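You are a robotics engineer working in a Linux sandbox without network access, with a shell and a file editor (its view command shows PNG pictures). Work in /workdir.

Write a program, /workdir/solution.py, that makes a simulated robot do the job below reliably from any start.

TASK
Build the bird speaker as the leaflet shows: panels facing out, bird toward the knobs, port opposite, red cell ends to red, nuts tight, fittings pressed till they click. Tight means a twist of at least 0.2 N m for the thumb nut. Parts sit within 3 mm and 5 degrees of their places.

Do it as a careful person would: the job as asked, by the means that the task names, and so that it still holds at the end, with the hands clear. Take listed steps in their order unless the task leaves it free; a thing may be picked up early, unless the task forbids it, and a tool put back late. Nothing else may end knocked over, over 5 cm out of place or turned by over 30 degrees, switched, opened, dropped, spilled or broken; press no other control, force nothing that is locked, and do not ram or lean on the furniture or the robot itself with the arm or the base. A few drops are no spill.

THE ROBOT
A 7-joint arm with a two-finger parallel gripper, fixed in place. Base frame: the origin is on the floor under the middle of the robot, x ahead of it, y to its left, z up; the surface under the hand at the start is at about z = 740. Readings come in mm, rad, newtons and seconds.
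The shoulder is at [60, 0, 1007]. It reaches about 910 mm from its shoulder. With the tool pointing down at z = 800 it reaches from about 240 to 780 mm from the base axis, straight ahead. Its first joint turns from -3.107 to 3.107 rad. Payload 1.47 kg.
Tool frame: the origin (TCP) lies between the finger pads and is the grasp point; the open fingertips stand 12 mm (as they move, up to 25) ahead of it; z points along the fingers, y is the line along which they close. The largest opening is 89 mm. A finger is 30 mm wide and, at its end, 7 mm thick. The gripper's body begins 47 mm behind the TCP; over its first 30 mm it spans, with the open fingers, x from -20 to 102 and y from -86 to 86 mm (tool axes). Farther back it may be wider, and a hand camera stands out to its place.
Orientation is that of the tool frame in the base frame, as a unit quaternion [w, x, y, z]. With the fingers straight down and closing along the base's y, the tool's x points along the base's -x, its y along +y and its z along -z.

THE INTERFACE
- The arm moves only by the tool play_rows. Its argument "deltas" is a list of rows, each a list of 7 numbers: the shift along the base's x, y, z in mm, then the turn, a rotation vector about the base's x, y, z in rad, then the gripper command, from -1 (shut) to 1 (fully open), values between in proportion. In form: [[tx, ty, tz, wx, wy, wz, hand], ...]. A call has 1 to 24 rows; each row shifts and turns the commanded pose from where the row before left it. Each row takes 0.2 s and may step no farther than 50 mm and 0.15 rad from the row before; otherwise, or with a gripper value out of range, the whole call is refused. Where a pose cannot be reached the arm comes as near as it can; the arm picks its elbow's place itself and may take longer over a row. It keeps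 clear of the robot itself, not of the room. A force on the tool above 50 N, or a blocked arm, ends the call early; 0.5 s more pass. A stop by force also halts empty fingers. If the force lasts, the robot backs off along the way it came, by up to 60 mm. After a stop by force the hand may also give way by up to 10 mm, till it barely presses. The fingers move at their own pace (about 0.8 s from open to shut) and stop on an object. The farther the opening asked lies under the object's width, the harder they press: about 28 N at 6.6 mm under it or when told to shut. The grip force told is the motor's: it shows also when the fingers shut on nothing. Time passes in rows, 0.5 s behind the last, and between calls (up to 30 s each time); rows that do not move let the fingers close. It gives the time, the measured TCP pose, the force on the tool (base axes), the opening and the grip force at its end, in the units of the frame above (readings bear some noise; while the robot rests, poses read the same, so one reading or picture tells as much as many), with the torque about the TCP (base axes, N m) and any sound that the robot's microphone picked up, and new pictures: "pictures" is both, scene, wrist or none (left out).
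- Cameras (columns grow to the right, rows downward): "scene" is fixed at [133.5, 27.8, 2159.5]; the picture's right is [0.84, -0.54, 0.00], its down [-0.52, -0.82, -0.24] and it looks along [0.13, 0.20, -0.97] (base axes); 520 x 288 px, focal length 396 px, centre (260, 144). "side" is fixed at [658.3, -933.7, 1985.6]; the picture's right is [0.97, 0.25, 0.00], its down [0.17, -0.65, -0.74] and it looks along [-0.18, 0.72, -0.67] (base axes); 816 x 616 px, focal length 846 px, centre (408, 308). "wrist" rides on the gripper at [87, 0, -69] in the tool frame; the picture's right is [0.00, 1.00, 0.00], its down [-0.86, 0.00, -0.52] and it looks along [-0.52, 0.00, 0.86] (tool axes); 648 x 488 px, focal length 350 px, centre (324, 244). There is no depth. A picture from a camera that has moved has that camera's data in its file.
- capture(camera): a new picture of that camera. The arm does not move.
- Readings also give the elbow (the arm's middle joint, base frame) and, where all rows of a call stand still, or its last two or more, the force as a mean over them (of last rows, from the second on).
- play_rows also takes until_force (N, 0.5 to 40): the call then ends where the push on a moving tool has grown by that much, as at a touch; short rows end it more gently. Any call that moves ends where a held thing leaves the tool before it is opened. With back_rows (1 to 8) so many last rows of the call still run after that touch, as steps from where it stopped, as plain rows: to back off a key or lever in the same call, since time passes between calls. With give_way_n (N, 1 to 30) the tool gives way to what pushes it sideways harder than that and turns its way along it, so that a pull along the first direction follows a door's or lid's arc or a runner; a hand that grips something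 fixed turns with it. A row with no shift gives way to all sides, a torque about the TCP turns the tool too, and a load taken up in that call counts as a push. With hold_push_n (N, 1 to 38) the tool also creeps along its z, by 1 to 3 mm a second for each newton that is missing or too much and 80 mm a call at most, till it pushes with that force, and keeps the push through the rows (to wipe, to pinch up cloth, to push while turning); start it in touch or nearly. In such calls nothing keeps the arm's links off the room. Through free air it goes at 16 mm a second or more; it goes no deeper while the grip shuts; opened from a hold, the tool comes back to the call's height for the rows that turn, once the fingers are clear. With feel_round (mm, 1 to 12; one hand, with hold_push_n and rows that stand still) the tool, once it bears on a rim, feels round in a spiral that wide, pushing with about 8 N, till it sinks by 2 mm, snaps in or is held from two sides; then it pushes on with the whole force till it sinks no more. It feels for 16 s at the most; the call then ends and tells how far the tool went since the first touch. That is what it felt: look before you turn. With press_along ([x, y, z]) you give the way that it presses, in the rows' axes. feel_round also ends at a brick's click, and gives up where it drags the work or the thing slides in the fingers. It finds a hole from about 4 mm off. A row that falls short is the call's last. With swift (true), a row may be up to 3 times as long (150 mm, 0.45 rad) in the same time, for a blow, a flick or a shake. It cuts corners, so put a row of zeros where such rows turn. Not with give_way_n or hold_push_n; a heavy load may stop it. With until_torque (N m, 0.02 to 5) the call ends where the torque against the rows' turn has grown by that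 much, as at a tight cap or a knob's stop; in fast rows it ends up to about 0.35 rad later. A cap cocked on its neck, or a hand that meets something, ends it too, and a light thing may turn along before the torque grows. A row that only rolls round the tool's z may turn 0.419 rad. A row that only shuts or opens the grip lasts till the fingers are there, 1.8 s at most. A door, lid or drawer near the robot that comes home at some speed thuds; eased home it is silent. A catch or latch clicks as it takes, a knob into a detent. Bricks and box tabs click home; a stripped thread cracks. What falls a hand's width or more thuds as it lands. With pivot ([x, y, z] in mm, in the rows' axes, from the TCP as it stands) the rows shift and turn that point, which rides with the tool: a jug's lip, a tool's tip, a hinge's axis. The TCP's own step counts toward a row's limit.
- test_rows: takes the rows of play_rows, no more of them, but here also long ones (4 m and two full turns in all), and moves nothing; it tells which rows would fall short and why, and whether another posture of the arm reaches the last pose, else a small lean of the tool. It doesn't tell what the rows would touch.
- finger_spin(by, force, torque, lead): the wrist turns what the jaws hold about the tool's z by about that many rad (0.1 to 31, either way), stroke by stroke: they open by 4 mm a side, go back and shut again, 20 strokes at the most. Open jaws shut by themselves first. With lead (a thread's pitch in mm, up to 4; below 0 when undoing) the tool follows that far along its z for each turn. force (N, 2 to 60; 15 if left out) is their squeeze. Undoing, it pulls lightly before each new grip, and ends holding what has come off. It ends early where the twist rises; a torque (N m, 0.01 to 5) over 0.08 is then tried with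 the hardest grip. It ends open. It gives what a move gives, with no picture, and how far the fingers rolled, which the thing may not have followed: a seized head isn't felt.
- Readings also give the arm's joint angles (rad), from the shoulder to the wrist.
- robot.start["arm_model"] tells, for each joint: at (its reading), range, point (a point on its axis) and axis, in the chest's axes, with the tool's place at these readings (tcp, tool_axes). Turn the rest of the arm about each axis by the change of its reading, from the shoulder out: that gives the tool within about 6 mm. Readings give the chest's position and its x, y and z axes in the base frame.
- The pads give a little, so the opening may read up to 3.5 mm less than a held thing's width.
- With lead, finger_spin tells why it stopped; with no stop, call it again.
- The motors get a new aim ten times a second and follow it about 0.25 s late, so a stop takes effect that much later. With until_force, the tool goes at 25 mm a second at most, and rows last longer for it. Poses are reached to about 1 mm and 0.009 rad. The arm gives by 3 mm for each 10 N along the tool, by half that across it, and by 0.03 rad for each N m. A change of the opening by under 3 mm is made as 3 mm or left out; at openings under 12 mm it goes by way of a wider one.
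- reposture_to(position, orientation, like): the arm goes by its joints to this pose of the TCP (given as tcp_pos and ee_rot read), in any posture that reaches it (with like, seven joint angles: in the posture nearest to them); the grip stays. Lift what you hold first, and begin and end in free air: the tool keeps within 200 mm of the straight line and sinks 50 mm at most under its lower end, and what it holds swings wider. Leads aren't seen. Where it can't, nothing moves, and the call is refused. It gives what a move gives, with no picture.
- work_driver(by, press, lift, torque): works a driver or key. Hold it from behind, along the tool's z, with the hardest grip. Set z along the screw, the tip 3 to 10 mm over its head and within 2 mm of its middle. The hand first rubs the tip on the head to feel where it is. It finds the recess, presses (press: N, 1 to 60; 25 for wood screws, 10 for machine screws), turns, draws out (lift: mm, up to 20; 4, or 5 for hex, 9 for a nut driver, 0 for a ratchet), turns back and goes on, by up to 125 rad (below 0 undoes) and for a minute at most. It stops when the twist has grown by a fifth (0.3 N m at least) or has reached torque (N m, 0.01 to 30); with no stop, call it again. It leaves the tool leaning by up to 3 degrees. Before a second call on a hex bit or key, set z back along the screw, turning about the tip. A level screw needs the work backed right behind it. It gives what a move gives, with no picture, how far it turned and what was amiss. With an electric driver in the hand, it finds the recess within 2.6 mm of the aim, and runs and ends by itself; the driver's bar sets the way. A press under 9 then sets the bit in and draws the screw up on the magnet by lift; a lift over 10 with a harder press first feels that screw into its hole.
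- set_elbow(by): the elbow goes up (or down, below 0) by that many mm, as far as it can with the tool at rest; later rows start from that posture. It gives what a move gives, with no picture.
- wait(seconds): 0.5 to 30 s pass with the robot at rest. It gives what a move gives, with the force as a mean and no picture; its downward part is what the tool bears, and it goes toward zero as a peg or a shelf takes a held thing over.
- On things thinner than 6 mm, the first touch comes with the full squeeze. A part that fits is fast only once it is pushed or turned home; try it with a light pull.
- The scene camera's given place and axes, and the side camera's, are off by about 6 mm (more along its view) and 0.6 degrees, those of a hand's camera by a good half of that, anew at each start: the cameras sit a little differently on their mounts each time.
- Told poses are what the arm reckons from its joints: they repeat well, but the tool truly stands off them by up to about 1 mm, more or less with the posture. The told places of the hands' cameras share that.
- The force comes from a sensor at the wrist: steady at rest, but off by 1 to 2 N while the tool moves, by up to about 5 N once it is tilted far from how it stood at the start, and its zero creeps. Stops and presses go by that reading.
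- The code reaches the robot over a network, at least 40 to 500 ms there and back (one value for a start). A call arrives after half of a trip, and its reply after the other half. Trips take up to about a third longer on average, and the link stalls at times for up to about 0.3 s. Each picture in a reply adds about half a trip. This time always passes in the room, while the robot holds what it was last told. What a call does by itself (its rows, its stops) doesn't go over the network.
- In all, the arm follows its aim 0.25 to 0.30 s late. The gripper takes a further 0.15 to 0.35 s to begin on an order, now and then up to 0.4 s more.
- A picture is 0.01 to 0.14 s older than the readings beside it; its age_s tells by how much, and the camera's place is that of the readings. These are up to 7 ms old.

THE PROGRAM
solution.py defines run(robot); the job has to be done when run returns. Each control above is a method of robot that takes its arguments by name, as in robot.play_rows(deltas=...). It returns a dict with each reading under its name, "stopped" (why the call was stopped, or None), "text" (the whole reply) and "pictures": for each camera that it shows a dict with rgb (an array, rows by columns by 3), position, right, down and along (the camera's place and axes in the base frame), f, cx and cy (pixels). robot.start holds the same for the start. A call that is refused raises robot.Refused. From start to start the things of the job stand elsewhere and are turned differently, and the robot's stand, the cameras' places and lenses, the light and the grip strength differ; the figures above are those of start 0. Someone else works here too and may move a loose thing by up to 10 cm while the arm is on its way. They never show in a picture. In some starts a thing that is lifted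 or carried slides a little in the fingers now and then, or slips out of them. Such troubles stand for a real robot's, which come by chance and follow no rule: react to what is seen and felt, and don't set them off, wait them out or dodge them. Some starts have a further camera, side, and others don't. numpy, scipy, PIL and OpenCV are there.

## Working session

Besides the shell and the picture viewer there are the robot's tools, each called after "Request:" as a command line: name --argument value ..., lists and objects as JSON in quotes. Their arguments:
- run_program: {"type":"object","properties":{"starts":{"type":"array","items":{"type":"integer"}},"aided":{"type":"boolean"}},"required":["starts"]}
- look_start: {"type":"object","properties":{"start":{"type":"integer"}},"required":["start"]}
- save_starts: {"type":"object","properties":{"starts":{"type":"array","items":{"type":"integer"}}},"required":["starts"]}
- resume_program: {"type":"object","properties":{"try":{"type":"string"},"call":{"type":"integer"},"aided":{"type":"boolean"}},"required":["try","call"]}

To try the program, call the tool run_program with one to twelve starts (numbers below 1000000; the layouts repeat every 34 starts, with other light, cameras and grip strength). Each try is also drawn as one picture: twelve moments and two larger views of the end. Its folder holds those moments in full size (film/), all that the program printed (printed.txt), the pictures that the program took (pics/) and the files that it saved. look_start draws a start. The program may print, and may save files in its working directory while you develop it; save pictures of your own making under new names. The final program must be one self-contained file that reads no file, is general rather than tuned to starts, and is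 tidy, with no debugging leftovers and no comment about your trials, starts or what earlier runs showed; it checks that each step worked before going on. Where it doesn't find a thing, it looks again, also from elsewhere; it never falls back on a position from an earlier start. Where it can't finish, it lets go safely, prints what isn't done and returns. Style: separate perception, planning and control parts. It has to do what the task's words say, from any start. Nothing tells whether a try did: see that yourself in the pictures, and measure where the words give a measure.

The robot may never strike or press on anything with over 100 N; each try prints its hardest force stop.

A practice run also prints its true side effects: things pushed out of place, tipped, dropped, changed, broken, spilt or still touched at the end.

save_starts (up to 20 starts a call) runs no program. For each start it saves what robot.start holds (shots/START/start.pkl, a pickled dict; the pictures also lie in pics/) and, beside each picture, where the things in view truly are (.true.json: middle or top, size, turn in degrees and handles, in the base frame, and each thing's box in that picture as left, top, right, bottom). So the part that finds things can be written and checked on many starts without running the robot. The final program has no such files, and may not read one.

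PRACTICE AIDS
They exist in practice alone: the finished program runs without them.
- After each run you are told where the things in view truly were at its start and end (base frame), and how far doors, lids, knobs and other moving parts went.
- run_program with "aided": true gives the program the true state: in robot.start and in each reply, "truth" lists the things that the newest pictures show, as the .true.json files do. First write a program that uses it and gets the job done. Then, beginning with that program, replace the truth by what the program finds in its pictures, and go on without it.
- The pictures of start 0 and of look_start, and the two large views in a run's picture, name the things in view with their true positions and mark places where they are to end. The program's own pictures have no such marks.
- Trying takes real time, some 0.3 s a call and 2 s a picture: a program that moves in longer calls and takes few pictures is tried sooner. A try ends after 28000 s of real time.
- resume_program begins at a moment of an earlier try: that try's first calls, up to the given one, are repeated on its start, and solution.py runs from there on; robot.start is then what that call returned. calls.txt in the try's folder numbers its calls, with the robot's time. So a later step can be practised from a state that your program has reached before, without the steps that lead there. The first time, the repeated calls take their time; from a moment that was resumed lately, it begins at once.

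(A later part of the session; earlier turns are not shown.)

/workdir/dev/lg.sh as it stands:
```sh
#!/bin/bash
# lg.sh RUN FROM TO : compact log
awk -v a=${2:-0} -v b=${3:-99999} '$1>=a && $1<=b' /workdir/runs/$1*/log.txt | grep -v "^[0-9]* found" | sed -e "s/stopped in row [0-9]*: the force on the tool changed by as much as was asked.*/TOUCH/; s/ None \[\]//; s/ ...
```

```bash
cd /workdir && wc -l src/* && sed -n 1,420p src/i_job.py
```

```text
   244 src/a_geometry.py
   509 src/b_parts.py
   200 src/c_fit.py
   230 src/d_search.py
   311 src/e_scene.py
   355 src/f_plan.py
   183 src/g_arm.py
   177 src/h_look.py
   574 src/i_job.py
  2783 total


# =============================================================================
# Control: the job
# =============================================================================

NUT_TWIST = 0.3     # N m; tight is 0.2
FIRM_PUSH = 43.0    # N
SEATED = 3.5        # mm; a part that seems higher over its seat is not down
TRIES = 20          # at a step
AIMS = 2            # at the seat, before the part is put down and taken anew


@dataclass
class Target:
    host: Thing         # the plinth or a tray
    seat: np.ndarray
    mouth: float
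    catch: float = 0.0

    @property
    def frame(self):
        return self.host.frame @ self.seat


class Builder(Lookout):
    """Takes the parts one by one and puts them in their places."""

    def __init__(self, robot):
        super().__init__(robot)
        self.spoilt = []    # grips and prises that have failed in this step
        self.fast_at = 0    # the count of clicks when the part was taken
        self.tight = False

    @property
    def fast(self):
        return self.tight or self.arm.clicks > self.fast_at

    def spot(self, part, tool, opening):
        """Looks at a part from just above the tool's pose. Tells whether it lies as was thought."""
        arm, before = self.arm, part.frame
        arm.set_hand(opening)
        self.travel(climb(tool, part.top + 25 - lowest(tool, []))[-1], look=True)
        arm.raise_elbow()
        if not self.scene.refit(part, [arm.view], fit_close if part.kind is PANEL else fit_standing):
            raise Setback(f"the {part.kind.name} is not where it was seen", before[:3, 3])
        return distance(part.frame, before) < 6 and angle_between(part.frame, before) < 0.15

    def grasp(self, part, grip):
        """Comes down round a part and shuts the fingers. Gives the part's pose in the hand."""
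        arm = self.arm
        tool = grip.taking(part.frame)
        arm.settle(climb(tool, part.top + 3 - lowest(tool, []))[-1], within=0.8)
        arm.zero()
        if arm.feel([tool], 6, stride=3):
            arm.settle(tool, within=0.7)
        elif arm.tool[2, 3] > tool[2, 3] + 2.5:
            self.spoilt.append(grip)
            raise Setback(f"something is in the way of the {part.kind.name}", part.frame[:3, 3])
        arm.open_to(0)
        return self.check_grip(part, grip, tool)

    def grasp_relief(self, part, grip):
        """Sets the fingertips on a panel's face and draws them along it, up to the relief."""
        arm = self.arm
        tool = grip.taking(part.frame)
        arm.move([tool @ pose(-20 * Z)])
        arm.settle(tool @ pose(-6 * Z), within=0.8)
        arm.zero()
        arm.feel([tool @ pose(10 * Z)], 3, stride=1)
        arm.play([arm.aim] * 2)
        tips = arm.tool @ pose((finger_length(arm.opening) - 0.3 * norm(arm.force)) * Z)
        for opening, asked in ((grip.width + 4, grip.width + 4), (grip.width, grip.width - 3)):
            arm.set_hand(asked)
            arm.play([tips @ pose(-finger_length(opening) * Z)] * 3)
        return self.check_grip(part, grip, arm.tool)

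    def check_grip(self, part, grip, tool):
        """Gives the part's pose in the hand, if the fingers have shut on it."""
        arm = self.arm
        error = twist_of(inverse(tool) @ arm.tool)
        note("grip", arm.opening, arm.reply["grip_force"], arm.force, error)
        if not grip.holds(arm.opening, 1.3):
            self.spoilt += [grip] if part.fallen else []
            arm.open_to(grip.coming)
            if part.kind in PARTS:
                self.scene.lose(part)
            raise Setback(f"the fingers missed the {part.kind.name}", part.frame[:3, 3])
        return pose((-error[0], 0, -error[2]), (0, -error[4], 0)) @ inverse(grip.tool)

    def lift(self, part, grip, held):
        arm = self.arm
        self.hold = Hold(part, grip, held)
        self.scene.loose.remove(part)
        arm.feel([shifted(arm.aim, 15 * Z)], 25)
        self.fast_at = arm.clicks
        self.check_hold()

    def fetch(self, part, goals, grips):
        """Takes a part so that it can be brought to one of the goals; gives that goal."""
        scene = self.scene
        if part.kind is PANEL and not part.fallen:
            self.face_panel(part)
        for _ in range(3):
            plan = plan_transfer(part.kind, part.frame, goals, scene.obstacles(without=part), scene.bench, grips)
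            if plan is None:
                raise Setback(f"no grip takes the {part.kind.name} to its place", part.frame[:3, 3])
            note("plan", plan.cost, plan.grip.cost, plan.grip.tip, np.arccos(-plan.grip.tool[2, 2]))
            if self.spot(part, plan.grip.taking(part.frame), plan.grip.coming):
                break
        self.lift(part, plan.grip, (self.grasp_relief if plan.grip.light else self.grasp)(part, plan.grip))
        return plan.goal

    def prise_up(self, part, prise):
        """Pinches an edge of a flat part that lies, and swings it up."""
        arm = self.arm
        self.spoilt.append(prise)
        tool, opening = prise.arrival(part.frame)
        if not self.spot(part, tool @ pose(-25 * Z), opening):
            raise Setback(f"the {part.kind.name} has moved", part.middle)
        tool, _ = prise.arrival(part.frame)
        arm.move([tool @ pose(-25 * Z)])
        arm.settle(tool @ pose(-14 * Z), within=0.6)
        arm.zero()
        arm.feel([tool @ pose(4 * prise.steep * Z)], 4, stride=1.2)
        arm.play([arm.aim] * 2)
        note("landed", twist_of(inverse(tool) @ arm.tool), arm.force)
        if prise.steep:
            arm.draw_along(prise.lean(part.frame), 13)
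        arm.open_to(0)
        note("pinched", arm.opening, arm.reply["grip_force"], arm.force)
        if arm.opening > 0.75 * prise.thickness:
            arm.play(arm.rows_through([tool for tool, _ in prise.swing(part.frame) if tool[2, 3] > arm.tool[2, 3] + 3], 6))
        note("swung", arm.opening, arm.reply["grip_force"], arm.force, arm.hitch)
        self.lift(part, prise.grip, self.check_grip(part, prise.grip, arm.tool))
        self.spoilt.remove(prise)

    def holds(self):
        return self.hold.grip.holds(self.arm.opening, 3)

    def check_hold(self):
        if not self.holds():
            raise Setback(f"the {self.hold.part.kind.name} has left the fingers")

    def measure(self, others=()):
        """Measures in the newest picture where the part lies in the hand. Tells whether it shows there."""
        hold = self.hold
        self.check_hold()
        fit = fit_held(self.arm.view, hold.part.kind, hold.held, hold.grip, others)
        note("held", fit.support, twist_of(fit.frame @ hold.grip.tool))
        shows = fit.support > (0.2 if distance(fit.frame, hold.held) < 1 else 0.35)
        if shows:
            hold.held = fit.frame
        return shows

    def sight(self, target):
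        """Measures in the newest picture where the part lies in the hand, and where its host is."""
        arm, hold = self.arm, self.hold
        measured = self.measure()
        load = [(hold.part.shape, arm.tool @ hold.held)]
        found = self.scene.follow(target.host, [arm.view], load)
        show("sight", [arm.view], [*load, (target.host.shape, target.host.frame)], False)
        if not measured:
            raise Setback(f"the {hold.part.kind.name} lies oddly in the hand")
        if not found:
            raise Setback(f"the {target.host.kind.name} is not where it was seen", host=target.host)
        slide = hold.held @ hold.grip.tool
        if norm(slide[:3, 3]) > 3 or norm(turn_of(slide)) > 0.05:
            if plan_goal(self.scene, hold.part.kind, hold.grip, hold.held, [target.frame]) is None:
                raise Setback(f"the {hold.part.kind.name} has slid too far in the fingers")

    def over(self, target, height):
        """The tool's pose with the part at that height above its seat."""
        return shifted(target.frame, height * Z) @ inverse(self.hold.held)

    def height_over(self, target):
        return (self.arm.tool @ self.hold.held)[2, 3] - target.frame[2, 3]

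    def aim_at(self, target):
        """Brings the part just over the mouth of its seat. The last stretch is felt, as the part may have sagged."""
        arm = self.arm
        tool = self.over(target, target.mouth + 4)
        self.travel([tool, *self.way_up(tool)][-1], look=True)
        self.sight(target)
        for _ in range(3):
            self.travel(climb(self.over(target, target.mouth + 4), 10)[-1], look=True)
            self.sight(target)
            arm.zero()
            if arm.feel([self.over(target, target.mouth + 2)], 4, stride=3):
                arm.settle(self.over(target, target.mouth + 1.5), self.hold.held[:3, 3])
                state(self, "aimed", target)
                return
            state(self, "early", target)
        raise Setback(f"something is in the {self.hold.part.kind.name}'s way")

    def sink(self, target):
        """Goes down till the part bears on something; slowly at first and at last."""
        arm, height = self.arm, self.height_over(target)
        levels = [level for count, level in enumerate(np.arange(height - 1.5, -3.1, -1.5)) if count < 4 or level < 12 or count % 3 == 0]
        arm.play([shifted(arm.aim, (level - height) * Z) for level in levels], until_force=5.0)
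        state(self, "down", target)
        self.check_hold()
        return self.height_over(target)

    def insert(self, target):
        """Lowers the part into what guides it, and feels about where it catches on an edge."""
        arm, hold, kind = self.arm, self.hold, self.hold.part.kind
        inside = max(target.catch, 1.5)
        for attempt in range(4):
            height = self.sink(target)
            if kind.snug or inside < height < target.mouth - 15:
                arm.press(kind.snug * (1 + attempt / 2) or 10, height)
                state(self, "press", target)
                arm.relax()
            if self.fast:
                return
            held = hold.held
            if kind is CARD or self.height_over(target) > inside:
                arm.look()
                self.measure(around(target.frame, self.scene.obstacles(), 200))
                show("stuck", [arm.view], [(kind.shape, arm.tool @ hold.held)])
                state(self, "measured", target)
            height = self.height_over(target)
            if height < (inside if attempt < 3 else max(inside, SEATED)):
                return
            if attempt == 3 or kind is PANEL and height > target.mouth - 15 > 0 and hold.tries < AIMS:
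                break
            if height > target.mouth - 3 and norm((arm.tool @ (held - hold.held))[:2, 3]) > 1.2:
                arm.move(climb(arm.aim, 5))
                arm.settle(self.over(target, target.mouth + 1.5), hold.held[:3, 3])
            elif height > target.mouth - 3 and attempt == 1:
                arm.feel_round(2.5)
            else:
                arm.rub(1.0 + 0.3 * attempt, 0.015 + 0.005 * attempt, hold.held[:3, 3])
            state(self, "round", target)
            arm.relax()
        raise Setback(f"the {kind.name} does not go in")

    def press_home(self, target):
        """Presses the part onto its seat, till it clicks or the fingers begin to slide on it."""
        self.arm.press(30 if target.catch else 8, self.height_over(target) + 1.8)
        state(self, "press", target)
        self.arm.relax()

    def thumb_home(self, kind, frame, height):
        """Presses a fitting home with the fingertips, harder than a grip bears."""
        arm = self.arm
        press = plan_press(self.scene, kind, frame)
        if press is None:
            raise Setback(f"the fingertips cannot get at the {kind.name}")
        tool = frame @ press.tool
        arm.open_to(0)
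        self.travel(shifted(tool, (height + 12) * Z))
        arm.settle(shifted(tool, (height + 4) * Z), within=0.6)
        arm.zero()
        arm.feel([shifted(tool, -2 * Z)], 5, stride=1.5)
        note("thumb touch", press.cost, twist_of(inverse(tool) @ arm.tool), arm.force)
        arm.press(FIRM_PUSH, 8)
        note("thumb press", twist_of(inverse(tool) @ arm.tool), arm.force, arm.clicks)
        arm.relax()
        arm.move(climb(arm.aim, 40), stride=15)

    def screw_on(self, frame, left):
        """Spins a nut down what is left of its thread, till it does not yield to the full twist."""
        arm = self.arm
        for _ in range(8):
            rolled, stopped = arm.spin(31, force=15, torque=NUT_TWIST, lead=THREAD_PITCH)
            note("spin", rolled, stopped, carry(inverse(frame), arm.tool[:3, 3]), arm.opening, arm.reply["stopped"])
            if stopped and rolled < 0.3:
                self.tight = True
                return
            left = max(left - rolled * THREAD_PITCH / (2 * np.pi), 0)
            centre = carry(frame, NUT.grips[0].tool[:3, 3] + (left + 2.5) * Z)
            arm.settle(flat(*centre, yaw_of(arm.tool)) @ DOWNWARD, within=0.5)

    def tighten(self, frame, height):
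        """Goes back to a nut that is on its rod, and screws it down."""
        arm = self.arm
        plan = plan_transfer(NUT, frame, [frame], self.scene.obstacles(), self.scene.bench, NUT.grips)
        if plan is None:
            raise Setback("the fingers cannot get at the nut")
        tool = shifted(frame, (height + 2.5) * Z) @ plan.grip.tool
        arm.set_hand(plan.grip.coming)
        self.travel(shifted(tool, 15 * Z))
        if arm.feel([tool], 6, stride=3):
            self.screw_on(frame, height)
        arm.move(climb(arm.aim, 45), stride=15)

    def let_go(self):
        arm, hold = self.arm, self.hold
        arm.relax()
        arm.open_to(hold.grip.going + max(arm.opening - hold.grip.width, 0))
        self.hold = None
        if abs(arm.tool[2, 1]) > 0.5:   # one finger is under the part
            arm.move([arm.aim @ pose(-25 * Z)], stride=5)
        arm.move(climb(arm.aim, 45), stride=15, look=True)
        return hold.part

    def set_in_slot(self, seat):
        part, tray = self.hold.part, self.scene.trays[CASE_TRAY]
        target = Target(tray, inverse(tray.frame) @ seat, SLOT_DEPTH)
        self.hold.tries, self.hold.slotted = AIMS, self.hold.slotted + 1
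        self.aim_at(target)
        self.insert(target)
        self.press_home(target)
        part.frame = self.arm.tool @ self.hold.held
        self.let_go()
        self.scene.loose.append(part)

    def lay_down(self, goal):
        """Lowers the part till it touches, lets go and looks how it has come to lie."""
        arm, hold = self.arm, self.hold
        hold.tries = AIMS
        self.travel(shifted(goal, 30 * Z) @ inverse(hold.held), look=True)
        self.measure()
        arm.raise_elbow()
        tool = goal @ inverse(hold.held)
        arm.settle(shifted(tool, 12 * Z), within=0.8)
        arm.zero()
        arm.feel([shifted(tool, -9 * Z)], 3.5, stride=1.5)
        hold.part.frame = arm.tool @ hold.held
        note("laid", twist_of(inverse(goal) @ hold.part.frame), arm.force)
        self.scene.lose(self.let_go())
        self.inspect(hold.part.middle)

    def put_down(self):
        """Puts the part in the hand down, upright if the grip allows it."""
        scene, hold, kind = self.scene, self.hold, self.hold.part.kind
        for goals in berths(scene, kind, slots=hold.slotted < 2):
            goal = plan_goal(scene, kind, hold.grip, hold.held, goals)
            if goal is not None:
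                return self.set_in_slot(goal) if kind is PANEL and tilt_of(goal) < UPRIGHT else self.lay_down(goal)
        return self.lay_down(resting_place(scene, kind, self.arm.tool @ hold.held))

    def drag_clear(self, part):
        """Sets the shut fingertips on a part that no grip gets at, and draws it away from what hems it in."""
        arm = self.arm
        self.scene.lose(part)
        plan = plan_drag(self.scene, part)
        note("drag", plan and (plan.cost, (plan.goal - part.frame)[:3, 3], part.middle))
        if plan:
            shift = (plan.goal - part.frame)[:3, 3]
            if self.spot(part, part.frame @ plan.grip.tool, 0):
                tool = part.frame @ plan.grip.tool
                arm.settle(shifted(tool, 6 * Z), within=0.8)
                arm.zero()
                if not arm.feel([shifted(tool, -12 * Z)], 3, stride=1.5):
                    arm.press(6, 3)
                    note("drag touch", twist_of(inverse(tool) @ arm.tool), arm.force)
                    arm.feel([shifted(arm.aim, shift)], 12, stride=3)
                    note("drag end", twist_of(inverse(tool) @ arm.tool), arm.force)
        raise Setback(f"the {part.kind.name} could not be taken where it lay", part.middle)

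    def take_fallen(self, part):
        """Takes up a fallen part, if a grip gets at it. A flat one is best taken by its top edge, else from above or by any edge."""
        scene = self.scene
        self.keep_limber()
        prise = plan_prise(scene, part, [0], self.spoilt, EASY_PLAN)
        righting = not prise and plan_righting(scene, part, self.spoilt)
        if righting:
            part.frame, goals, grips = righting
            self.fetch(part, goals, grips)
            return
        prise = prise or plan_prise(scene, part, range(4), self.spoilt)
        if prise:
            self.prise_up(part, prise)

    def right_fallen(self, step):
        """Puts each fallen part down upright; it may have to be taken several times on the way.

        One that is hemmed in waits, as the tray empties. The card cannot stand: it waits for
        its step, and stays in the hand once its top edge is held."""
        scene = self.scene
        waiting = [] if step.kind is CARD else scene.all_of(CARD)
        for _ in range(8):
            parts = [part for part in scene.loose if part.fallen and part not in waiting] or hemmed_cells(scene, step)
            if not parts:
                return
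            part = max(parts, key=lambda part: (part.kind is not CARD, part.top))
            self.take_fallen(part)
            if not self.hold and can_wait(scene, part, step):
                note("waits", part.kind.name)
                waiting.append(part)
            elif not self.hold:
                self.drag_clear(part)
            elif part.kind is CARD and self.hold.grip.makeshift:
                return
            else:
                self.put_down()

    def draw_plinth_closer(self):
        """Slides the plinth toward the robot, by the card's socket, where a nut would be out of reach."""
        arm, scene, plinth = self.arm, self.scene, self.scene.plinth
        goal = plan_plinth_place(scene)
        if goal is None:
            return
        grip = min(PLINTH.grips, key=lambda grip: grip.cost + strain(plinth.frame @ grip.tool) + strain(goal @ grip.tool))
        arm.set_hand(grip.coming)
        self.travel(self.way_up(plinth.frame @ grip.tool)[-1], look=True)
        if not scene.follow(plinth, [arm.view]):
            raise Setback("the plinth is not where it was seen")
        self.grasp(plinth, grip)
        arm.feel([goal @ grip.tool], 20, stride=4)
        plinth.frame = flat(*(arm.tool @ inverse(grip.tool))[:2, 3], scene.bench, yaw_of(arm.tool @ inverse(grip.tool)))
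        arm.open_to(grip.coming)
        arm.move(self.way_up(arm.aim), stride=15, look=True)
        if not scene.follow(plinth, [arm.view]):
            raise Setback("the plinth is not where it was put")

    def choose(self, step, goals):
        """The part for a step and the grips to take it by. A far panel is first parked in an emptied slot."""
        scene, kind = self.scene, step.kind
        if kind is PANEL:
            self.name_panels()
        parts = [part for part in scene.all_of(kind) if part.face == step.face and not part.fallen]
        if not parts:
            raise Setback(f"the {step.name} is not to be seen")
        grips = shunning(kind.grips, self.spoilt)
        if kind is PANEL:
            part = plan_pick(scene, parts, goals, straight(grips), EASY_PLAN)
```

```bash
cd /workdir && sed -n 420,574p src/i_job.py; cat src/h_look.py
```

```text
            part = plan_pick(scene, parts, goals, straight(grips), EASY_PLAN)
            if part:
                return part, straight(grips)
            parking = plan_parking(scene, parts, goals)
            if parking:
                self.set_in_slot(self.fetch(*parking, PANEL.grips))
                return parking[0], straight(grips)
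        return plan_pick(scene, parts, goals, grips) or parts[0], grips

    def take(self, step):
        """Gets the step's part into the hand, unless it is there and lies well. Gives the pose to which it is to be brought."""
        scene, hold = self.scene, self.hold
        goals = twins(step.kind, scene.plinth.frame @ step.seat)
        if hold and (hold.tries >= AIMS or plan_goal(scene, step.kind, hold.grip, hold.held, goals) is None):
            self.put_down()
        if not self.hold:
            self.keep_limber()
            self.seek(step.kind)
            self.right_fallen(step)
        if not self.hold:
            part, grips = self.choose(step, goals)
            return self.fetch(part, goals, grips)
        goal = plan_goal(scene, step.kind, self.hold.grip, self.hold.held, goals)
        if goal is None:
            raise Setback(f"the {step.name} cannot be brought to its place as it is held")
        return goal

    def bring(self, step):
        """Takes a part to its seat, makes it fast as far as the grip allows, and lets go."""
        arm, scene = self.arm, self.scene
        goal = self.take(step)
        self.hold.tries += 1
        target = Target(scene.plinth, inverse(scene.plinth.frame) @ goal, step.mouth, step.catch)
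        self.aim_at(target)
        self.insert(target)
        if step.kind is NUT:
            arm.relax()
            self.hold = None
            self.screw_on(target.frame, THREAD)
            arm.move(climb(arm.aim, 45), stride=15, look=True)
        else:
            if not self.fast:
                self.press_home(target)
            self.let_go()

    def find_on_seat(self, step, views=None):
        """The pose of the step's part if it lies on its seat or just over it, else None."""
        scene = self.scene
        place = scene.plinth.frame @ step.seat
        views = views or self.look_round(place[:3, 3], height=min(place[2, 3] - scene.bench, 60))
        if not scene.follow(scene.plinth, views, [(step.kind.shape, place)]):
            return None
        return scene.fit_on_seat(views, step)

    def fit(self, step):
        """One try at a step. An earlier try may have left the part in the hand, or on its seat."""
        scene, kind = self.scene, step.kind
        limit = step.catch + SEATED
        scene.loose = [part for part in scene.loose if distance(part.frame, scene.plinth.frame @ step.seat) > limit]
        frame = self.find_on_seat(step) if not self.hold and scene.missing(kind) > 0 else None
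        if frame is None:
            self.bring(step)
            frame = self.find_on_seat(step, [self.arm.view])
            if frame is None or frame[2, 3] > scene.bench + step.seat[2, 3] + limit:
                frame = self.find_on_seat(step)
        place = scene.plinth.frame @ step.seat
        if frame is None:
            raise Setback(f"the {step.name} is not in its place", place[:3, 3])
        height = max(frame[2, 3] - place[2, 3], 0.0)
        if height > limit:
            scene.loose.append(Thing(kind, frame, step.face))
            raise Setback(f"the {step.name} has not gone down to its seat")
        if step.catch and not self.fast:
            if kind is NUT:
                self.tighten(place, height)
            else:
                self.thumb_home(kind, place, height)
            if not self.fast:
                raise Setback(f"the {step.name} is not fast")
            if self.find_on_seat(step, [self.arm.look()]) is None and self.find_on_seat(step) is None:
                raise Setback(f"the {step.name} has left its place", place[:3, 3])

    def free_hand(self):
        """Gets the hand into free air. It lets go of a part that is stuck."""
        arm = self.arm
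        arm.relax()
        if self.hold and not arm.feel(self.way_up(arm.aim), 7) and self.holds():
            note("jammed", arm.force)
            self.let_go()
        try:
            arm.move(self.way_up(arm.aim), stride=10)
        except Setback:
            if norm(arm.force) < 10:
                arm.straighten_elbow()
            arm.move(self.way_up(arm.aim), stride=10)

    def recover(self, setback):
        """Gets the hand clear, and brings what is known of the bench up to date."""
        arm, scene, place = self.arm, self.scene, setback.place
        if self.hold and not self.holds():
            self.hold.part.frame = arm.tool @ self.hold.held
            scene.lose(self.hold.part)
            place, self.hold = arm.tool[:3, 3], None
        self.free_hand()
        self.keep_limber()
        if not scene.plinth or not scene.loose:
            return
        if not self.hold:
            arm.set_hand(FULL_OPENING)
        if place is None and setback.host in scene.trays.values():
            scene.follow(setback.host, self.look_round(setback.host.frame[:3, 3], 10), lost=True)
        elif place is None:
            if not scene.follow(scene.plinth, self.look_round(carry(scene.plinth.frame, (0, -20, 0)), 60)):
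                self.find_plinth()
        elif not self.hold:
            self.inspect(place)

    def persist(self, action, *details):
        """Tries an action till it works. Tells whether it did."""
        self.spoilt, self.fast_at, self.tight, setback = [], self.arm.clicks, False, None
        for _ in range(TRIES):
            try:
                if setback:
                    self.recover(setback)
                action(*details)
                return True
            except Setback as error:
                setback = error
            except (self.arm.robot.Refused, ArithmeticError, LookupError, ValueError) as error:
                note(traceback.format_exc())
                setback = Setback(f"a call or a reckoning failed ({error})")
            note("SETBACK", setback, setback.place)
            print(f"Setback: {setback}.")
        return False

    def wind_up(self):
        """Puts down what is still in the hand, and takes the hand clear of the work."""
        if self.hold:
            self.put_down()
        self.free_hand()

    def run(self):
        scene = self.scene
        if scene.plinth or self.persist(self.survey):
            self.persist(self.draw_plinth_closer)
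            checkpoint(self, scene.to_do[0])
            while scene.to_do and self.persist(self.fit, scene.to_do[0]):
                scene.build(scene.to_do[0])
                if scene.to_do: checkpoint(self, scene.to_do[0])
        self.persist(self.wind_up)
        print(f"Not done: {', '.join(step.name for step in scene.to_do)}." if scene.to_do else "The bird speaker is built.")


def run(robot):
    Builder(robot).run()


# =============================================================================
# Control: looking about
# =============================================================================


@dataclass
class Hold:
    part: Thing
    grip: Grip
    held: np.ndarray    # the part's pose in the tool's frame
    tries: int = 0      # how often it has been aimed at its seat
    slotted: int = 0    # and at a slot in its tray


class Lookout:
    """Carries the hand over the bench, and takes the pictures from which the scene is known."""

    def __init__(self, robot):
        self.arm = Arm(robot)
        self.scene = Scene()
        self.hold = None

    @property
    def load(self):
        return [(self.hold.part.shape, self.hold.held)] if self.hold else []

    def way_up(self, tool):
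        return climb(tool, self.scene.bench + HEADROOM - lowest(tool, self.load))

    def travel(self, goal, look=False):
        """Goes up into free air, across, and down to the goal."""
        arm = self.arm
        if norm((goal - arm.aim)[:2, 3]) < 10 and angle_between(goal, arm.aim) < 0.1:
            arm.move([goal], look=look)
        else:
            arm.move([*self.way_up(arm.aim), *self.way_up(goal)[::-1], goal], look=look)

    def look_at(self, target, eye, heading=None, headroom=HEADROOM):
        if not self.hold and abs(self.arm.swivel) > 1.6:
            self.limber_up()
        tool = viewpoint(self.scene, target, eye, self.arm.tool, self.load, heading, headroom)
        if tool is None:
            raise Setback("no view of the place can be had")
        self.travel(tool, look=True)
        self.arm.view.carried = self.load
        return self.arm.view

    def overlook(self, direction, radius, height):
        spoke = np.array([np.cos(direction), np.sin(direction), 0])
        foot = SHOULDER * (1, 1, 0) + self.scene.bench * Z
        return self.look_at(foot + radius * spoke, foot + (radius - 70) * spoke + height * Z, heading=direction)

    def look_round(self, place, height, twist=0.0, far=300.0, headroom=HEADROOM):
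        """Views from three sides of a place at this height over the bench."""
        target = np.r_[place[:2], self.scene.bench + height]
        toward = np.arctan2(*(SHOULDER - target)[1::-1]) + twist
        eyes = [target + far * np.array([0.433 * np.cos(toward + turn), 0.433 * np.sin(toward + turn), 1]) for turn in (-1.9, 0, 1.9)]
        return [self.look_at(target, eye, headroom=headroom) for eye in eyes]

    def sweep(self):
        """Views of the bench to both sides of the plinth."""
        frame = self.scene.plinth.frame
        radius = norm(frame[:2, 3] - SHOULDER[:2]) + 70
        return [self.overlook(bearing(frame) + side, radius, 400) for side in (-0.4, 0.4)]

    def find_plinth(self):
        """Looks from high up, in one direction after the other. Gives the view that shows the plinth."""
        scene = self.scene
        first = bearing(scene.plinth.frame if scene.plinth else self.arm.tool)
        for turn in (0, 0.4, -0.4, 0.9, -0.9, 1.5, -1.5):
            view = self.overlook(first + turn, 570, 520)
            middle = SHOULDER + 570 * np.array([np.cos(first + turn), np.sin(first + turn), 0])
            shape = scene.plinth.shape if scene.plinth else PLINTH.shape
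            for certainty, frame in find([view], replace(PLINTH, shape=shape), scene.rest(PLINTH), middle, 400):
                note("plinth found", certainty, frame[:3, 3])
                if certainty > 0.15:
                    scene.plinth = scene.plinth or Thing(PLINTH, frame)
                    scene.plinth.frame = frame
                    return view
        raise Setback("the plinth is not to be seen")

    def calibrate(self, wide):
        scene, views = self.scene, [wide]
        centre, middle = scene.plinth.frame[:3, 3], bearing(scene.plinth.frame)
        for turn, height, pitch in ((2.2, 200, 0), (0.8, 270, 0.35), (-0.8, 210, -0.2), (-2.2, 270, 0.2)):
            tool = flat(*centre[:2], scene.bench + height, middle + turn) @ DOWNWARD
            tool = tool @ pose((0, 0, height - 40), pitch * Y) @ pose((0, 0, 40 - height))
            self.travel(drawn_in(tool, EASY_STRETCH + 10), look=True)
            views.append(self.arm.view)
        support = scene.calibrate(views)
        note("calibration", support, twist_of(self.arm.mount), scene.bench)
        if support < 0.4:
            self.arm.mount[:] = np.eye(4)
            raise Setback("the views of the plinth disagree")
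        scene.read_holders(views[1:])

    def limber_up(self):
        """Takes the hand high up, where the arm can set its elbow upright, and does so."""
        arm, height = self.arm, self.scene.bench + 360
        try:
            arm.move([*climb(arm.aim, height - arm.aim[2, 3]), flat(340, 290, height, 0.8) @ DOWNWARD])
        except Setback:     # the arm may be in its own way
            if norm(arm.force) > 10 or self.way_up(shifted(arm.tool, 5 * Z)):
                raise
        arm.straighten_elbow()

    def keep_limber(self):
        if abs(self.arm.swivel) > 1.0:
            self.limber_up()

    def survey(self):
        scene = self.scene
        self.limber_up()
        views = [self.find_plinth()]
        self.calibrate(views[0])
        views += self.sweep()
        centre = scene.plinth.frame[:3, 3]
        for _, frame in find(views, LEAFLET, scene.rest(LEAFLET), centre, 400):
            scene.leaflet = Thing(LEAFLET, frame)
        for tray, kinds, height in ((FITTINGS_TRAY, FITTINGS, 20), (CASE_TRAY, CASE, 60)):
            scene.locate(views, [kind for kind in kinds if kind is not CARD], centre, 520)
            if not scene.all_of(*kinds):
                raise Setback(f"the {tray.name} is not to be seen")
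            places = np.array([thing.frame[:2, 3] for thing in scene.all_of(*kinds)])
            middle = np.mean(np.percentile(places, (15, 85), axis=0), axis=0)
            close = self.look_round(middle, height)
            scene.locate(close, kinds, middle, 280)
            if not (scene.all_of(kinds[0]) and scene.locate_tray(close, tray, scene.all_of(*kinds))):
                raise Setback(f"the {tray.name} is not to be made out")
        for kind in PARTS:
            self.seek(kind)
        show("survey", views, scene.obstacles(), False)

    def inspect(self, place, twist=0.0):
        """Brings what is known of a place up to date. What turns up there is looked at more closely."""
        scene, views = self.scene, self.look_round(place, 35, twist)
        for part in scene.review(views, place, 160):
            if part.fallen or abs(part.frame[2, 3] - scene.rest(part.kind)[2, 3]) > 1.5 or part.kind.fall.mark:
                close = self.look_round(part.middle, part.middle[2] - scene.bench, twist + 0.6, 135 + part.kind.radius, 35)
                scene.lose(part)
                scene.retrieve(close + views[1:2], part.kind, part.middle, 15 + part.kind.radius / 2)

    def seek(self, kind):
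        """Looks for the parts of a kind that are not accounted for: over the whole bench, then closely where they may be."""
        scene, frame = self.scene, self.scene.plinth.frame
        for twist in (0.5, -0.5):
            if scene.missing(kind) > 0:
                note("lacking", kind.name)
                views = [self.overlook(bearing(frame) + side + 0.2 * twist, radius, 380)
                         for side, radius in ((-0.7, 560), (-0.3, 720), (0, 450), (0.3, 720), (0.7, 560))]
                for place in scene.hints(views, kind):
                    if scene.missing(kind) > 0:
                        self.inspect(place, twist)

    def face_panel(self, panel, side=0):
        """Looks at the near or the far side of a panel, where its lean shows."""
        turn = sorted(spaced(2), key=lambda turn: turned(panel.frame, turn)[:2, 1] @ (SHOULDER - panel.frame[:3, 3])[:2])[side]
        front = turned(upright(panel.frame), turn)
        view = self.look_at(carry(front, (0, 0, 55)), carry(front, (0, -170, 260)))
        if not panel.face:
            panel.frame = panel.frame @ flat(0, 0, 0, turn)
        if not self.scene.refit(panel, [view], fit_leaning):
            raise Setback("a panel is not where it was seen", front[:3, 3])
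        return view

    def name_panels(self):
        """Reads each panel's relief, from the side that faces the robot first."""
        for panel in (panel for panel in self.scene.all_of(PANEL) if not panel.face and not panel.fallen):
            readings = []
            for side in (0, 1):
                view = self.face_panel(panel, side)
                readings.append((*read_panel(view, panel.frame), panel.frame, carving(view, panel.frame)))
                if readings[-1][0] > PLAIN_BACK:
                    break
            _, panel.face, panel.frame, panel.carving = max(readings, key=lambda reading: reading[0])
```

```bash
cd /workdir && cat src/e_scene.py; cat dev/pv.py
```

```text
# =============================================================================
# Perception: what is known of the bench
# =============================================================================

BORNE_OUT = 0.42    # the least merit of a fit that is believed
CLEAR_EDGES = 0.55  # with so much support a part is believed even where shadow or sheen hides its colour


@dataclass(eq=False)
class Thing:
    kind: Kind
    frame: np.ndarray
    face: str = ""
    shape: Shape = None     # with all that is built on it
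    carving: np.ndarray = None

    def __post_init__(self):
        self.shape = self.shape or self.kind.shape

    @property
    def top(self):
        return carry(self.frame, self.shape.skin)[:, 2].max()

    @property
    def middle(self):
        return carry(self.frame, self.kind.fall.middle)

    @property
    def fallen(self):
        return tilt_of(self.frame) > UPRIGHT


class Scene:
    """The plinth with all that is built on it, the leaflet, the trays and the loose parts."""

    def __init__(self):
        self.bench = 740.0
        self.plinth = None
        self.leaflet = None
        self.trays = {}
        self.loose = []
        self.lost = []      # parts as they were last known
        self.to_do = leaflet_steps()

    def build(self, step):
        self.to_do.remove(step)
        self.plinth.shape = Shape().add(self.plinth.shape, np.eye(4)).add(step.kind.shape, step.seat)

    def obstacles(self, without=None):
        things = (self.plinth, self.leaflet, *self.trays.values(), *self.loose)
        return [(thing.shape, thing.frame) for thing in things if thing and thing is not without]

    def rest(self, kind):
        return flat(0, 0, self.bench + kind.stands)

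    def all_of(self, *kinds):
        return [thing for thing in self.loose if thing.kind in kinds]

    def missing(self, kind):
        return sum(step.kind is kind for step in self.to_do) - len(self.all_of(kind))

    def floor_at(self, point):
        """The height of the level surface under a point."""
        def within(thing, half_sizes, centre=(0, 0)):
            return (np.abs(carry(inverse(thing.frame), point)[:2] - centre) < half_sizes).all()

        if within(self.plinth, (69, 69)) and all(step.kind is not BOARD for step in self.to_do):
            return self.bench + BOX_TOP
        if within(self.plinth, (77, 100), (0, -23)):
            return self.bench + DECK
        return self.bench + TRAY_FLOOR * any(within(tray, (130, 145)) for tray in self.trays.values())

    def calibrate(self, views):
        """Finds how the camera sits on its mount, and the bench's height, from views round the plinth."""
        for reach in (7, 3, 2):
            self.plinth.frame = fit_mount(views, PLINTH.shape, self.plinth.frame, reach)
        self.bench = self.plinth.frame[2, 3]
        return min(fit_shape([view], PLINTH.shape, self.plinth.frame, [1e-4] * 6, reach=1).support for view in views)

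    def read_holders(self, views):
        """Turns each cell's seat so that its red end comes to the holder's red end."""
        reds = [view.likeness("red") for view in views]
        for step in (step for step in self.to_do if step.kind is CELL):
            seats = either_way(step.seat)
            shares = [colour_share(views, reds, carry(self.plinth.frame @ seat, HOLDER_END)) for seat in seats]
            note("holder", *shares)
            step.seat = seats[np.argmax(shares)]

    def locate(self, views, kinds, near, radius):
        """Looks anew for all the parts of these kinds, as they stand in their tray."""
        self.loose = [thing for thing in self.loose if thing.kind not in kinds]
        for kind in kinds:
            for certainty, frame in find(views, kind, self.rest(kind), near, radius, self.missing(kind), self.obstacles()):
                note("found", kind.name, certainty, frame[:3, 3])
                if certainty > (0.2 if kind.guises > 1 else 0.28):
                    self.loose.append(Thing(kind, frame))

    def worth(self, views, kind, fit):
        """The merit of a fit, less where it floats or sinks in, or where a thing of its colour lies right behind it."""
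        points, middle = carry(fit.frame, kind.shape.skin), carry(fit.frame, kind.fall.middle)
        others = around(fit.frame, self.obstacles(), 350)
        gap = min(points[:, 2].min() - self.floor_at(middle), gap_between(kind.shape, fit.frame, others))
        alike = [(thing.shape, thing.frame) for thing in self.loose if thing.kind.paint[0][0] == kind.paint[0][0]]
        backed = np.mean([not view.sees(np.array([2 * middle - view.eye]), alike)[0] for view in views])
        mark = np.clip(mark_evidence(views, kind, fit.frame), -0.3, 0.1)
        return merit(views, kind, fit) + mark - 0.3 * backed ** 2 - 0.02 * np.clip(abs(gap) - 3, 0, 10)

    def search(self, views, kind, near, radius):
        """Poses of a part that may lie anyhow round a place, each with its worth; the best first."""
        others = around(pose(near), self.obstacles(), radius + 300)
        floors = {self.floor_at(near + offset) for offset in band(0, radius + 10, 0, 60)}
        standing = {self.rest(kind)[2, 3], *(() if kind in (PANEL, CARD) else (kind.lying(np.eye(4), floor)[2, 3] for floor in floors))}
        level = [fit_close(views, kind, frame, others)
                 for height in standing for _, frame in find(views, kind, flat(0, 0, height), near, radius, 1, others)]
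        level += [fit_lying(views, kind, guess, others)
                  for guess in fallen_guesses(views, kind, kind.fall.rests, floors, near, radius, others)[:8]]
        guesses = fallen_guesses(views, kind, kind.fall.turns, {self.bench + 18, *floors}, near, radius, others)[:12]
        guesses += [thing.frame for thing in self.lost if thing.kind is kind and norm(thing.middle - near) < 30]
        free = sorted(level + [fit_fallen(views, kind, guess, others) for guess in guesses], key=lambda fit: -self.worth(views, kind, fit))
        ranked = [(self.worth(views, kind, fit) + 0.08, fit) for fit in level]
        ranked += [(self.worth(views, kind, fit), fit) for fit in free + [polish(views, kind, fit, others) for fit in free[:2]]]
        return [(worth, levelled(kind, fit.frame)) for worth, fit in sorted(ranked, key=lambda entry: -entry[0])
                if not overlaps(kind.shape, fit.frame, others)]

    def hints(self, views, kind):
        """Places anywhere on the bench at which a lost part may lie; the likeliest first."""
        near, others = self.plinth.frame[:3, 3], self.obstacles()
        guesses = [frame for _, frame in find(views, kind, self.rest(kind), near, 600, self.missing(kind) + 1, others)]
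        guesses += fallen_guesses(views, kind, kind.fall.turns[::2], [self.bench + 5], near, 600, others)[:8]
        fits = [fit_fallen(views, kind, guess, others) for guess in guesses]
        places = []
        for fit in sorted(fits, key=lambda fit: -merit(views, kind, fit) - 0.1 * fit.support):
            place = carry(fit.frame, kind.fall.middle)
            if all(norm(place - other) > 100 for other in places):
                note("hint", kind.name, merit(views, kind, fit), fit.support, place)
                places.append(place)
        return places[:self.missing(kind) + 1]

    def lose(self, thing):
        self.loose = [other for other in self.loose if other is not thing]
        self.lost.append(thing)

    def retrieve(self, views, kind, near, radius):
        """Looks round a place for a lost part. Gives it if it shows."""
        ranked = self.search(views, kind, near, radius)
        for worth, frame in ranked[:2]: note("search", kind.name, worth, carry(frame, kind.fall.middle).round(1), np.degrees(tilt_of(frame)))
        if not ranked or ranked[0][0] < BORNE_OUT + 0.08:
            return None
        part = Thing(kind, ranked[0][1])
        show("found", views, [(kind.shape, part.frame)])
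        former = min((thing for thing in self.lost if thing.kind is kind),
                     key=lambda thing: distance(thing.frame, part.frame), default=part)
        self.lost = [thing for thing in self.lost if thing is not former]
        if kind is PANEL and part.fallen:
            read_fallen_panel(views, part, former, self.obstacles())
        if kind is POST and part.fallen:
            part.frame = min(part.frame, end_for_end(kind, part.frame), key=lambda frame: distance(frame, former.frame))
        self.loose.append(part)
        return part

    def review(self, views, near, radius):
        """Checks the parts thought to lie round a place, and looks there for lost ones. Gives those that it finds."""
        for tray in self.trays.values():
            if norm(tray.frame[:2, 3] - near[:2]) < 200:
                self.follow(tray, views)
        known = [thing for thing in self.loose if norm(thing.middle[:2] - near[:2]) < radius - 15]
        found = [self.retrieve(views, kind, near, radius) for kind in PARTS for _ in range(self.missing(kind))]
        for thing in known:
            if not self.refit(thing, views, fit_leaning if thing.kind is PANEL else fit_standing):
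                self.lose(thing)
        if any(thing in self.lost for thing in known):
            found += [self.retrieve(views, kind, near, radius) for kind in PARTS for _ in range(self.missing(kind))]
        return [part for part in found if part]

    def locate_tray(self, views, kind, parts):
        """Looks for the tray round some parts, the first of which lies square in it. Tells whether it shows."""
        places = np.array([part.frame[:2, 3] for part in parts])
        guess = flat(*(places.min(axis=0) + places.max(axis=0)) / 2, self.bench, yaw_of(parts[0].frame))
        yaws = np.add.outer(spaced(4), np.linspace(-0.08, 0.08, 9)).ravel()
        others = [(part.shape, part.frame) for part in parts]
        fit = max((fit_resting(views, kind, start, others, 2, 0.02)
                   for start in edge_guesses(views, kind.shape, turns(guess, yaws), others, 50)[:4]), key=lambda fit: fit.support)
        note("tray", fit.support, twist_of(inverse(parts[0].frame) @ fit.frame))
        if fit.support > 0.4:
            self.trays[kind] = Thing(kind, fit.frame)
        return fit.support > 0.4

    def free_slots(self):
        """The panels' slots that nothing stands in or lies on."""
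        things = [(thing.shape, thing.frame) for thing in self.loose]
        slots = [self.trays[CASE_TRAY].frame @ slot for slot in SLOTS]
        return [slot for slot in slots if gap_between(PANEL.shape, slot, things) > 2]

    def follow(self, host, views, load=(), lost=False):
        """Updates the pose of the plinth or of a tray, which may have slid. Tells whether the views confirm it."""
        guess, spread = host.frame, [3, 3, 0.3, 1e-4, 1e-4, 0.02]
        others = around(guess, [*self.obstacles(without=host), *load], 300)
        fit = fit_shape(views, host.shape, guess, spread, others)
        if lost or fit.support < 0.55:
            guess = edge_guesses(views, host.shape, turns(guess, np.linspace(-0.15, 0.15, 15)), others, 16)[0]
            fit = max(fit, fit_shape(views, host.shape, guess, spread, others), key=lambda fit: fit.support)
        note(host.kind.name, fit.support, twist_of(inverse(host.frame) @ fit.frame))
        if fit.support > 0.45:
            host.frame = shifted(fit.frame, (self.bench + host.kind.stands - fit.frame[2, 3]) * Z)
        return fit.support > 0.45

    def refit(self, thing, views, fitter):
        """Updates a loose part's pose from close views. Tells whether they confirm it."""
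        kind, fitter = thing.kind, fit_loose if thing.fallen else fitter
        fit = fitter(views, kind, thing.frame, around(thing.frame, self.obstacles(without=thing), 300))
        note("spot", fit.support, paint_share(views, kind, fit.frame), twist_of(inverse(thing.frame) @ fit.frame))
        show("spot", views, [(kind.shape, fit.frame)])
        unmoved = distance(fit.frame, thing.frame) < 1
        if fit.support < (BORNE_OUT if unmoved else CLEAR_EDGES) and merit(views, kind, fit) < BORNE_OUT:
            return False
        thing.frame = levelled(kind, fit.frame) if thing.fallen else fit.frame
        return True

    def fit_on_seat(self, views, step):
        """Where a part is that should lie on its seat, or at least over it; None if it isn't there."""
        place, shape, others = self.plinth.frame @ step.seat, step.kind.shape, self.obstacles()
        heights = np.arange(0, step.mouth + 6, 2.0)
        best = heights[np.argmax(edge_share(views, shape, place, others, np.outer(heights, Z)))]
        fit = max((fit_shape(views, shape, shifted(place, height * Z), [0.4, 0.4, 2, 0.015, 0.015, 0.02], others)
                   for height in {0.0, best}), key=lambda fit: fit.support)
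        note("seated", fit.support, paint_share(views, step.kind, fit.frame), twist_of(inverse(place) @ fit.frame))
        show("seated", views, [(shape, fit.frame), (self.plinth.shape, self.plinth.frame)])
        clear = step.kind in CASE and fit.support >= CLEAR_EDGES
        return fit.frame if clear or merit(views, step.kind, fit) >= BORNE_OUT else None


def paint_share(views, kind, frame):
    paint = kind.paint if tilt_of(frame) < UPRIGHT else kind.fall.paint
    return min(colour_share(views, [view.likeness(colour) for view in views], carry(frame, points)) for colour, points in paint)


def merit(views, kind, fit):
    """How well edges and colours together bear a fit out."""
    paint = paint_share(views, kind, fit.frame)
    return fit.support * (0.5 + paint) if paint > 0.12 and fit.support > 0.3 else 0.0


def fit_close(views, kind, guess, others):
    """Fits a part that has hardly moved since it was last seen."""
    return fit_resting(views, kind, guess, others, 2, 0.03)


def fit_standing(views, kind, guess, others):
    """Fits a part near the guess. It may have been nudged, or be turned to one of its look-alikes."""
    fit = fit_resting(views, kind, guess, others, 6, 0.06)
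    if kind.guises > 1:
        shares = guise_shares(views, kind, fit.frame, others)
        if shares.max() > shares[0] + 0.05:
            note("guises", shares)
            fit = fit_resting(views, kind, turned(fit.frame, spaced(len(shares))[np.argmax(shares)]), others, 1.0, 0.03)
    for _, frame in find(views, kind, flat(0, 0, guess[2, 3]), guess[:3, 3], 25, others=others):
        afresh = fit_resting(views, kind, frame, others, 1.0, 0.03)
        if merit(views, kind, afresh) > max(merit(views, kind, fit), 0.5 * fit.support) + 0.1:
            note("afresh", merit(views, kind, fit), merit(views, kind, afresh))
            fit = afresh
    return fit


def fit_leaning(views, kind, guess, others):
    """Fits a panel near the guess. It may lean either way in its slot."""
    frames = [upright(guess) @ pose(turn=lean * X) for lean in np.linspace(-SLOT_LEAN, SLOT_LEAN, 15)]
    starts = [guess, *edge_guesses(views, kind.shape, frames, others, 21, 1.0)[:3]]
    return max((fit_close(views, kind, start, others) for start in starts), key=lambda fit: fit.support)


def read_fallen_panel(views, panel, former, others):
    """Makes out which side of a fallen panel is up, and which edge is its top."""
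    view = max(views, key=lambda view: abs(unit(view.eye - panel.middle) @ panel.frame[:3, 1]))
    frame = min(either_way(panel.frame), key=lambda frame: (view.eye - panel.middle) @ frame[:3, 1])
    fits = [fit_loose(views, PANEL, spun(frame, angle), around(frame, others, 350)) for angle in spaced(4)]
    relief, face = read_panel(view, fits[0].frame)
    sided = [fit.frame if relief > PLAIN_BACK else either_way(fit.frame)[1] for fit in fits]
    scores = [fit.support - 0.04 * angle_between(frame, former.frame) for fit, frame in zip(fits, sided)]
    if relief > PLAIN_BACK and former.face == "bird" and former.carving is not None:
        likes = [np.mean([same_carving(carving(view, fit.frame), former.carving) for view in views]) for fit in fits]
        note("carving", np.array(likes))
        scores = np.add(scores, likes)
    note("fallen panel", np.array([fit.support for fit in fits]), relief, face)
    panel.frame, panel.carving = sided[np.argmax(scores)], former.carving
    panel.face = face if relief > PLAIN_BACK and not former.face else former.face


def fit_held(view, kind, held, grip, others):
    """Where a part lies in the hand. It tends to sag; a knock may also shift and turn it between the pads."""
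    down = -view.tool[2, :3]
    pads = view.tool @ pose((0, 0, finger_length(grip.width) - 5), np.arctan2(down[0], down[2]) * Y)
    guess, expected = view.tool @ held, len(visible_edges(view, kind.shape, view.tool @ held, others)[0])

    def likeliest(axis, angles, x, y, z):
        slides = np.stack(np.meshgrid(x, y, z), -1).reshape(-1, 3)
        frames, shifts = [pads @ pose(turn=angle * axis) @ inverse(pads) @ guess for angle in angles], slides @ pads[:3, :3].T
        shares = np.array([edge_share([view], kind.shape, frame, others, shifts, expected) for frame in frames])
        oddness = np.add.outer(40 * np.abs(angles), norm(slides[:, :2]) + np.maximum(0.15 * slides[:, 2], -slides[:, 2]))
        swing, shift = np.unravel_index(np.argmax(shares - 0.03 * np.log1p(oddness)), shares.shape)
        return shifted(frames[swing], shifts[shift])

    if grip.makeshift:
        guess = likeliest(X, np.linspace(-0.25, 0.25, 81), np.arange(-4, 4.1), np.arange(-3.5, 3.6, 0.5), np.arange(-16, 4.1, 4))
    moved = likeliest(Y, np.linspace(-0.3, 0.3, 21), np.arange(-10, 10.1, 0.5), 0.0, np.arange(-10, 14.1, 0.5))
    spread = [0.5, 0.6, 1.0, 0.03 if grip.makeshift else 0.004, 0.012, 0.004]
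    stays, moves = (fit_shape([view], kind.shape, start, spread, others, 2.0, inverse(start) @ pads) for start in (guess, moved))
    doubt = 0.03 + angle_between(stays.frame, moves.frame) ** 2
    fit = moves if moves.support > max(stays.support + doubt, 0.35) else stays
    return Fit(inverse(view.tool) @ fit.frame, fit.support)
# pv.py RUN scale n n n : raw wrist pictures
exec(open('/workdir/dev/core.py').read())
R=Run(sys.argv[1]); s=float(sys.argv[2]); ims=[]
for a in sys.argv[3:]:
    n=int(a.split(':')[0]); n=min(k for k in R.f if k>=n); im=R.view(n).rgb
    if ':' in a: x0,y0,x1,y1=eval(a.split(':')[1]); im=im[y0:y1,x0:x1]
    im=zoom(im,s).copy(); cv2.putText(im,str(n),(3,14),0,.5,(255,255,0)); ims.append(im)
save(ims,W=1400)
```

```bash
cd /workdir && for s in 5023 131 135; do echo "=== $s"; grep -nE "Setback|Not done|PUT|drag|waits|The bird" runs/055_start$s/log.txt | cut -d: -f2- | cut -c1-170 | head -40; done
```

```text
=== 5023
75 PUT cell
207 PUT post
207 waits post
230 waits post
251 drag (np.float64(2.4379444648671722e-05), array([14.,  0.,  0.]), array([269.58, 516.33, 752.72]))
257 drag touch [0.7 -0.2 -0.3 | -4 4 -1] [-0.6 -1.   5.6]
258 drag end [6.0 12.8 -0.2 | -3 7 -1] [-0.5 -0.3  4.5]
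526 drag None
=== 131
64 PUT cell
210 PUT post
210 waits post
239 waits post
267 drag (np.float64(0.8786780376034113), array([-7.  , 12.12,  0.  ]), array([ 93.54, 655.65, 757.78]))
273 drag touch [0.6 0.6 -2.3 | 1 1 4] [ 0.  -1.9  4.7]
274 drag end [1.6 13.4 -2.3 | 2 -1 -2] [ 1.  -1.8  5.1]
584 PUT thumb nut
584 NOT PUT thumb nut
606 PUT thumb nut
859 PUT knob
=== 135
93 PUT cell
231 PUT post
231 waits post
253 waits post
277 drag (np.float64(0.046163375251719714), array([14.,  0.,  0.]), array([333.17, 299.31, 752.89]))
282 drag touch [-0.2 0.0 -0.8 | 1 -1 -0] [-1.1 -0.6  5.6]
283 drag end [12.1 5.2 -0.9 | 1 -1 1] [-0.7 -0.3  5. ]
```

```bash
cd /workdir && echo "=== 135"; W=170 dev/lg.sh 055_start135 277 330 | grep -vE " (play_rows|reposture_to|set_elbow|capture) " | head -70; echo "=== 131";  W=170 dev/lg.sh 055_start131 850 900 | head -80
```

```text
=== 135
277 plinth 0.65 [0.0 -0.0 -0.3 | 0 0 -1]
277 seated 0.61 0.58 [0.1 -0.1 -1.3 | 2 3 -0]
277 ===== 6 post t 833.00
277 prise 8.00 None
277 prise inf None
277 drag (np.float64(0.046163375251719714) array([14. 0. 0.]) array([333.17 299.31 752.89]))
278 spot 0.52 0.75 [1.3 0.3 0.7 | 9 -4 -7]
282 drag touch [-0.2 0.0 -0.8 | 1 -1 -0] [-1.1 -0.6 5.6]
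283 drag end [12.1 5.2 -0.9 | 1 -1 1] [-0.7 -0.3 5. ]
283 SETBACK the post could not be taken where it lay [332.57 298.98 751.84]
289 search post 0.82 [346.2 298.4 753.1] 90.15
289 search post 0.82 [346.2 298.3 753.1] 90.12
295 search post 0.61 [346.3 298.6 752.4] 90.24
295 search post 0.60 [346.3 298.6 752.4] 89.83
295 prise 8.00 None
295 plan 3.49 2.00 0.00 1.05
297 spot 0.37 0.62 [0.4 0.6 -1.2 | 13 -0 10]
297 SETBACK the post is not where it was seen [381.7 333.92 752.14]
302 spot 0.38 0.96 [0.1 0.9 0.0 | 8 0 22]
302 prise 8.00 None
302 plan 2.92 2.00 0.00 0.92
305 elbow -1.05 -0.02 [-0.0 0.4 0.8 | 2 -2 2]
305 spot 0.37 0.54 [0.4 0.1 -2.6 | 8 -0 -12]
305 SETBACK the post is not where it was seen [381.73 333.86 753.08]
310 spot 0.38 0.96 [0.4 0.1 -0.3 | -0 0 6]
310 prise 8.00 None
310 plan 2.93 2.00 0.00 0.92
313 elbow -1.17 -0.03 [0.8 -0.1 0.2 | -0 0 1]
313 spot 0.39 0.48 [-0.0 0.2 -2.1 | 9 -1 -15]
313 SETBACK the post is not where it was seen [382.22 333.75 753.19]
318 spot 0.37 0.96 [-0.1 0.2 0.0 | -1 -0 1]
318 prise 8.00 None
318 plan 2.93 2.00 0.00 0.92
321 elbow -1.13 -0.04 [1.2 -0.9 0.6 | -1 2 0]
321 spot 0.38 0.50 [-0.0 0.1 -2.0 | 8 -1 -16]
321 SETBACK the post is not where it was seen [382.14 333.77 753.37]
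326 spot 0.38 0.96 [-0.1 0.0 0.2 | 2 -2 1]
326 prise 8.00 None
326 plan 2.92 2.00 0.00 0.92
329 elbow -1.02 -0.07 [0.2 0.5 1.4 | 1 -0 1]
329 spot 0.36 0.55 [0.2 0.1 -2.4 | 9 0 -17]
329 SETBACK the post is not where it was seen [381.92 333.71 753.36]
=== 131
853 case tray 0.70 [-0.1 -0.1 1.1 | -0 0 -0]
853 search knob 0.93 [137.6 622.6 757.3] 84.75
853 search knob 0.93 [137.6 622.6 757.3] 84.75
859 search knob 0.89 [138. 622.5 757.4] 85.24
859 search knob 0.89 [138. 622.5 757.4] 85.24
859 PUT knob
859 plan 5.78 2.40 0.00 2.09
860 spot 0.79 0.71 [0.7 0.0 1.3 | 1 1 -0]
864 grip 22.80 28.20 [ 0.5 -0.5 4.5] [0.4 0.1 -2.2 | 1 3 1]
867 SETBACK the knob has left the fingers None
871 plinth 0.61 [-0.0 -0.4 0.6 | -0 -0 1]
871 seated 0.16 0.00 [0.0 -0.0 16.1 | -0 0 -0]
871 lacking knob
876 hint knob 0.00 0.26 [142.4 302.81 756.05]
880 lacking knob
885 hint knob 0.52 0.37 [143.34 234.56 755.5 ]
887 SETBACK the arm was stopped: it fell short None
891 plinth 0.63 [-0.2 0.1 0.3 | 0 -0 -0]
891 seated 0.16 0.00 [-0.1 0.0 15.7 | 0 -1 -0]
891 lacking knob
896 hint knob 0.58 0.41 [102.69 241.42 760.24]
899 lacking knob
```

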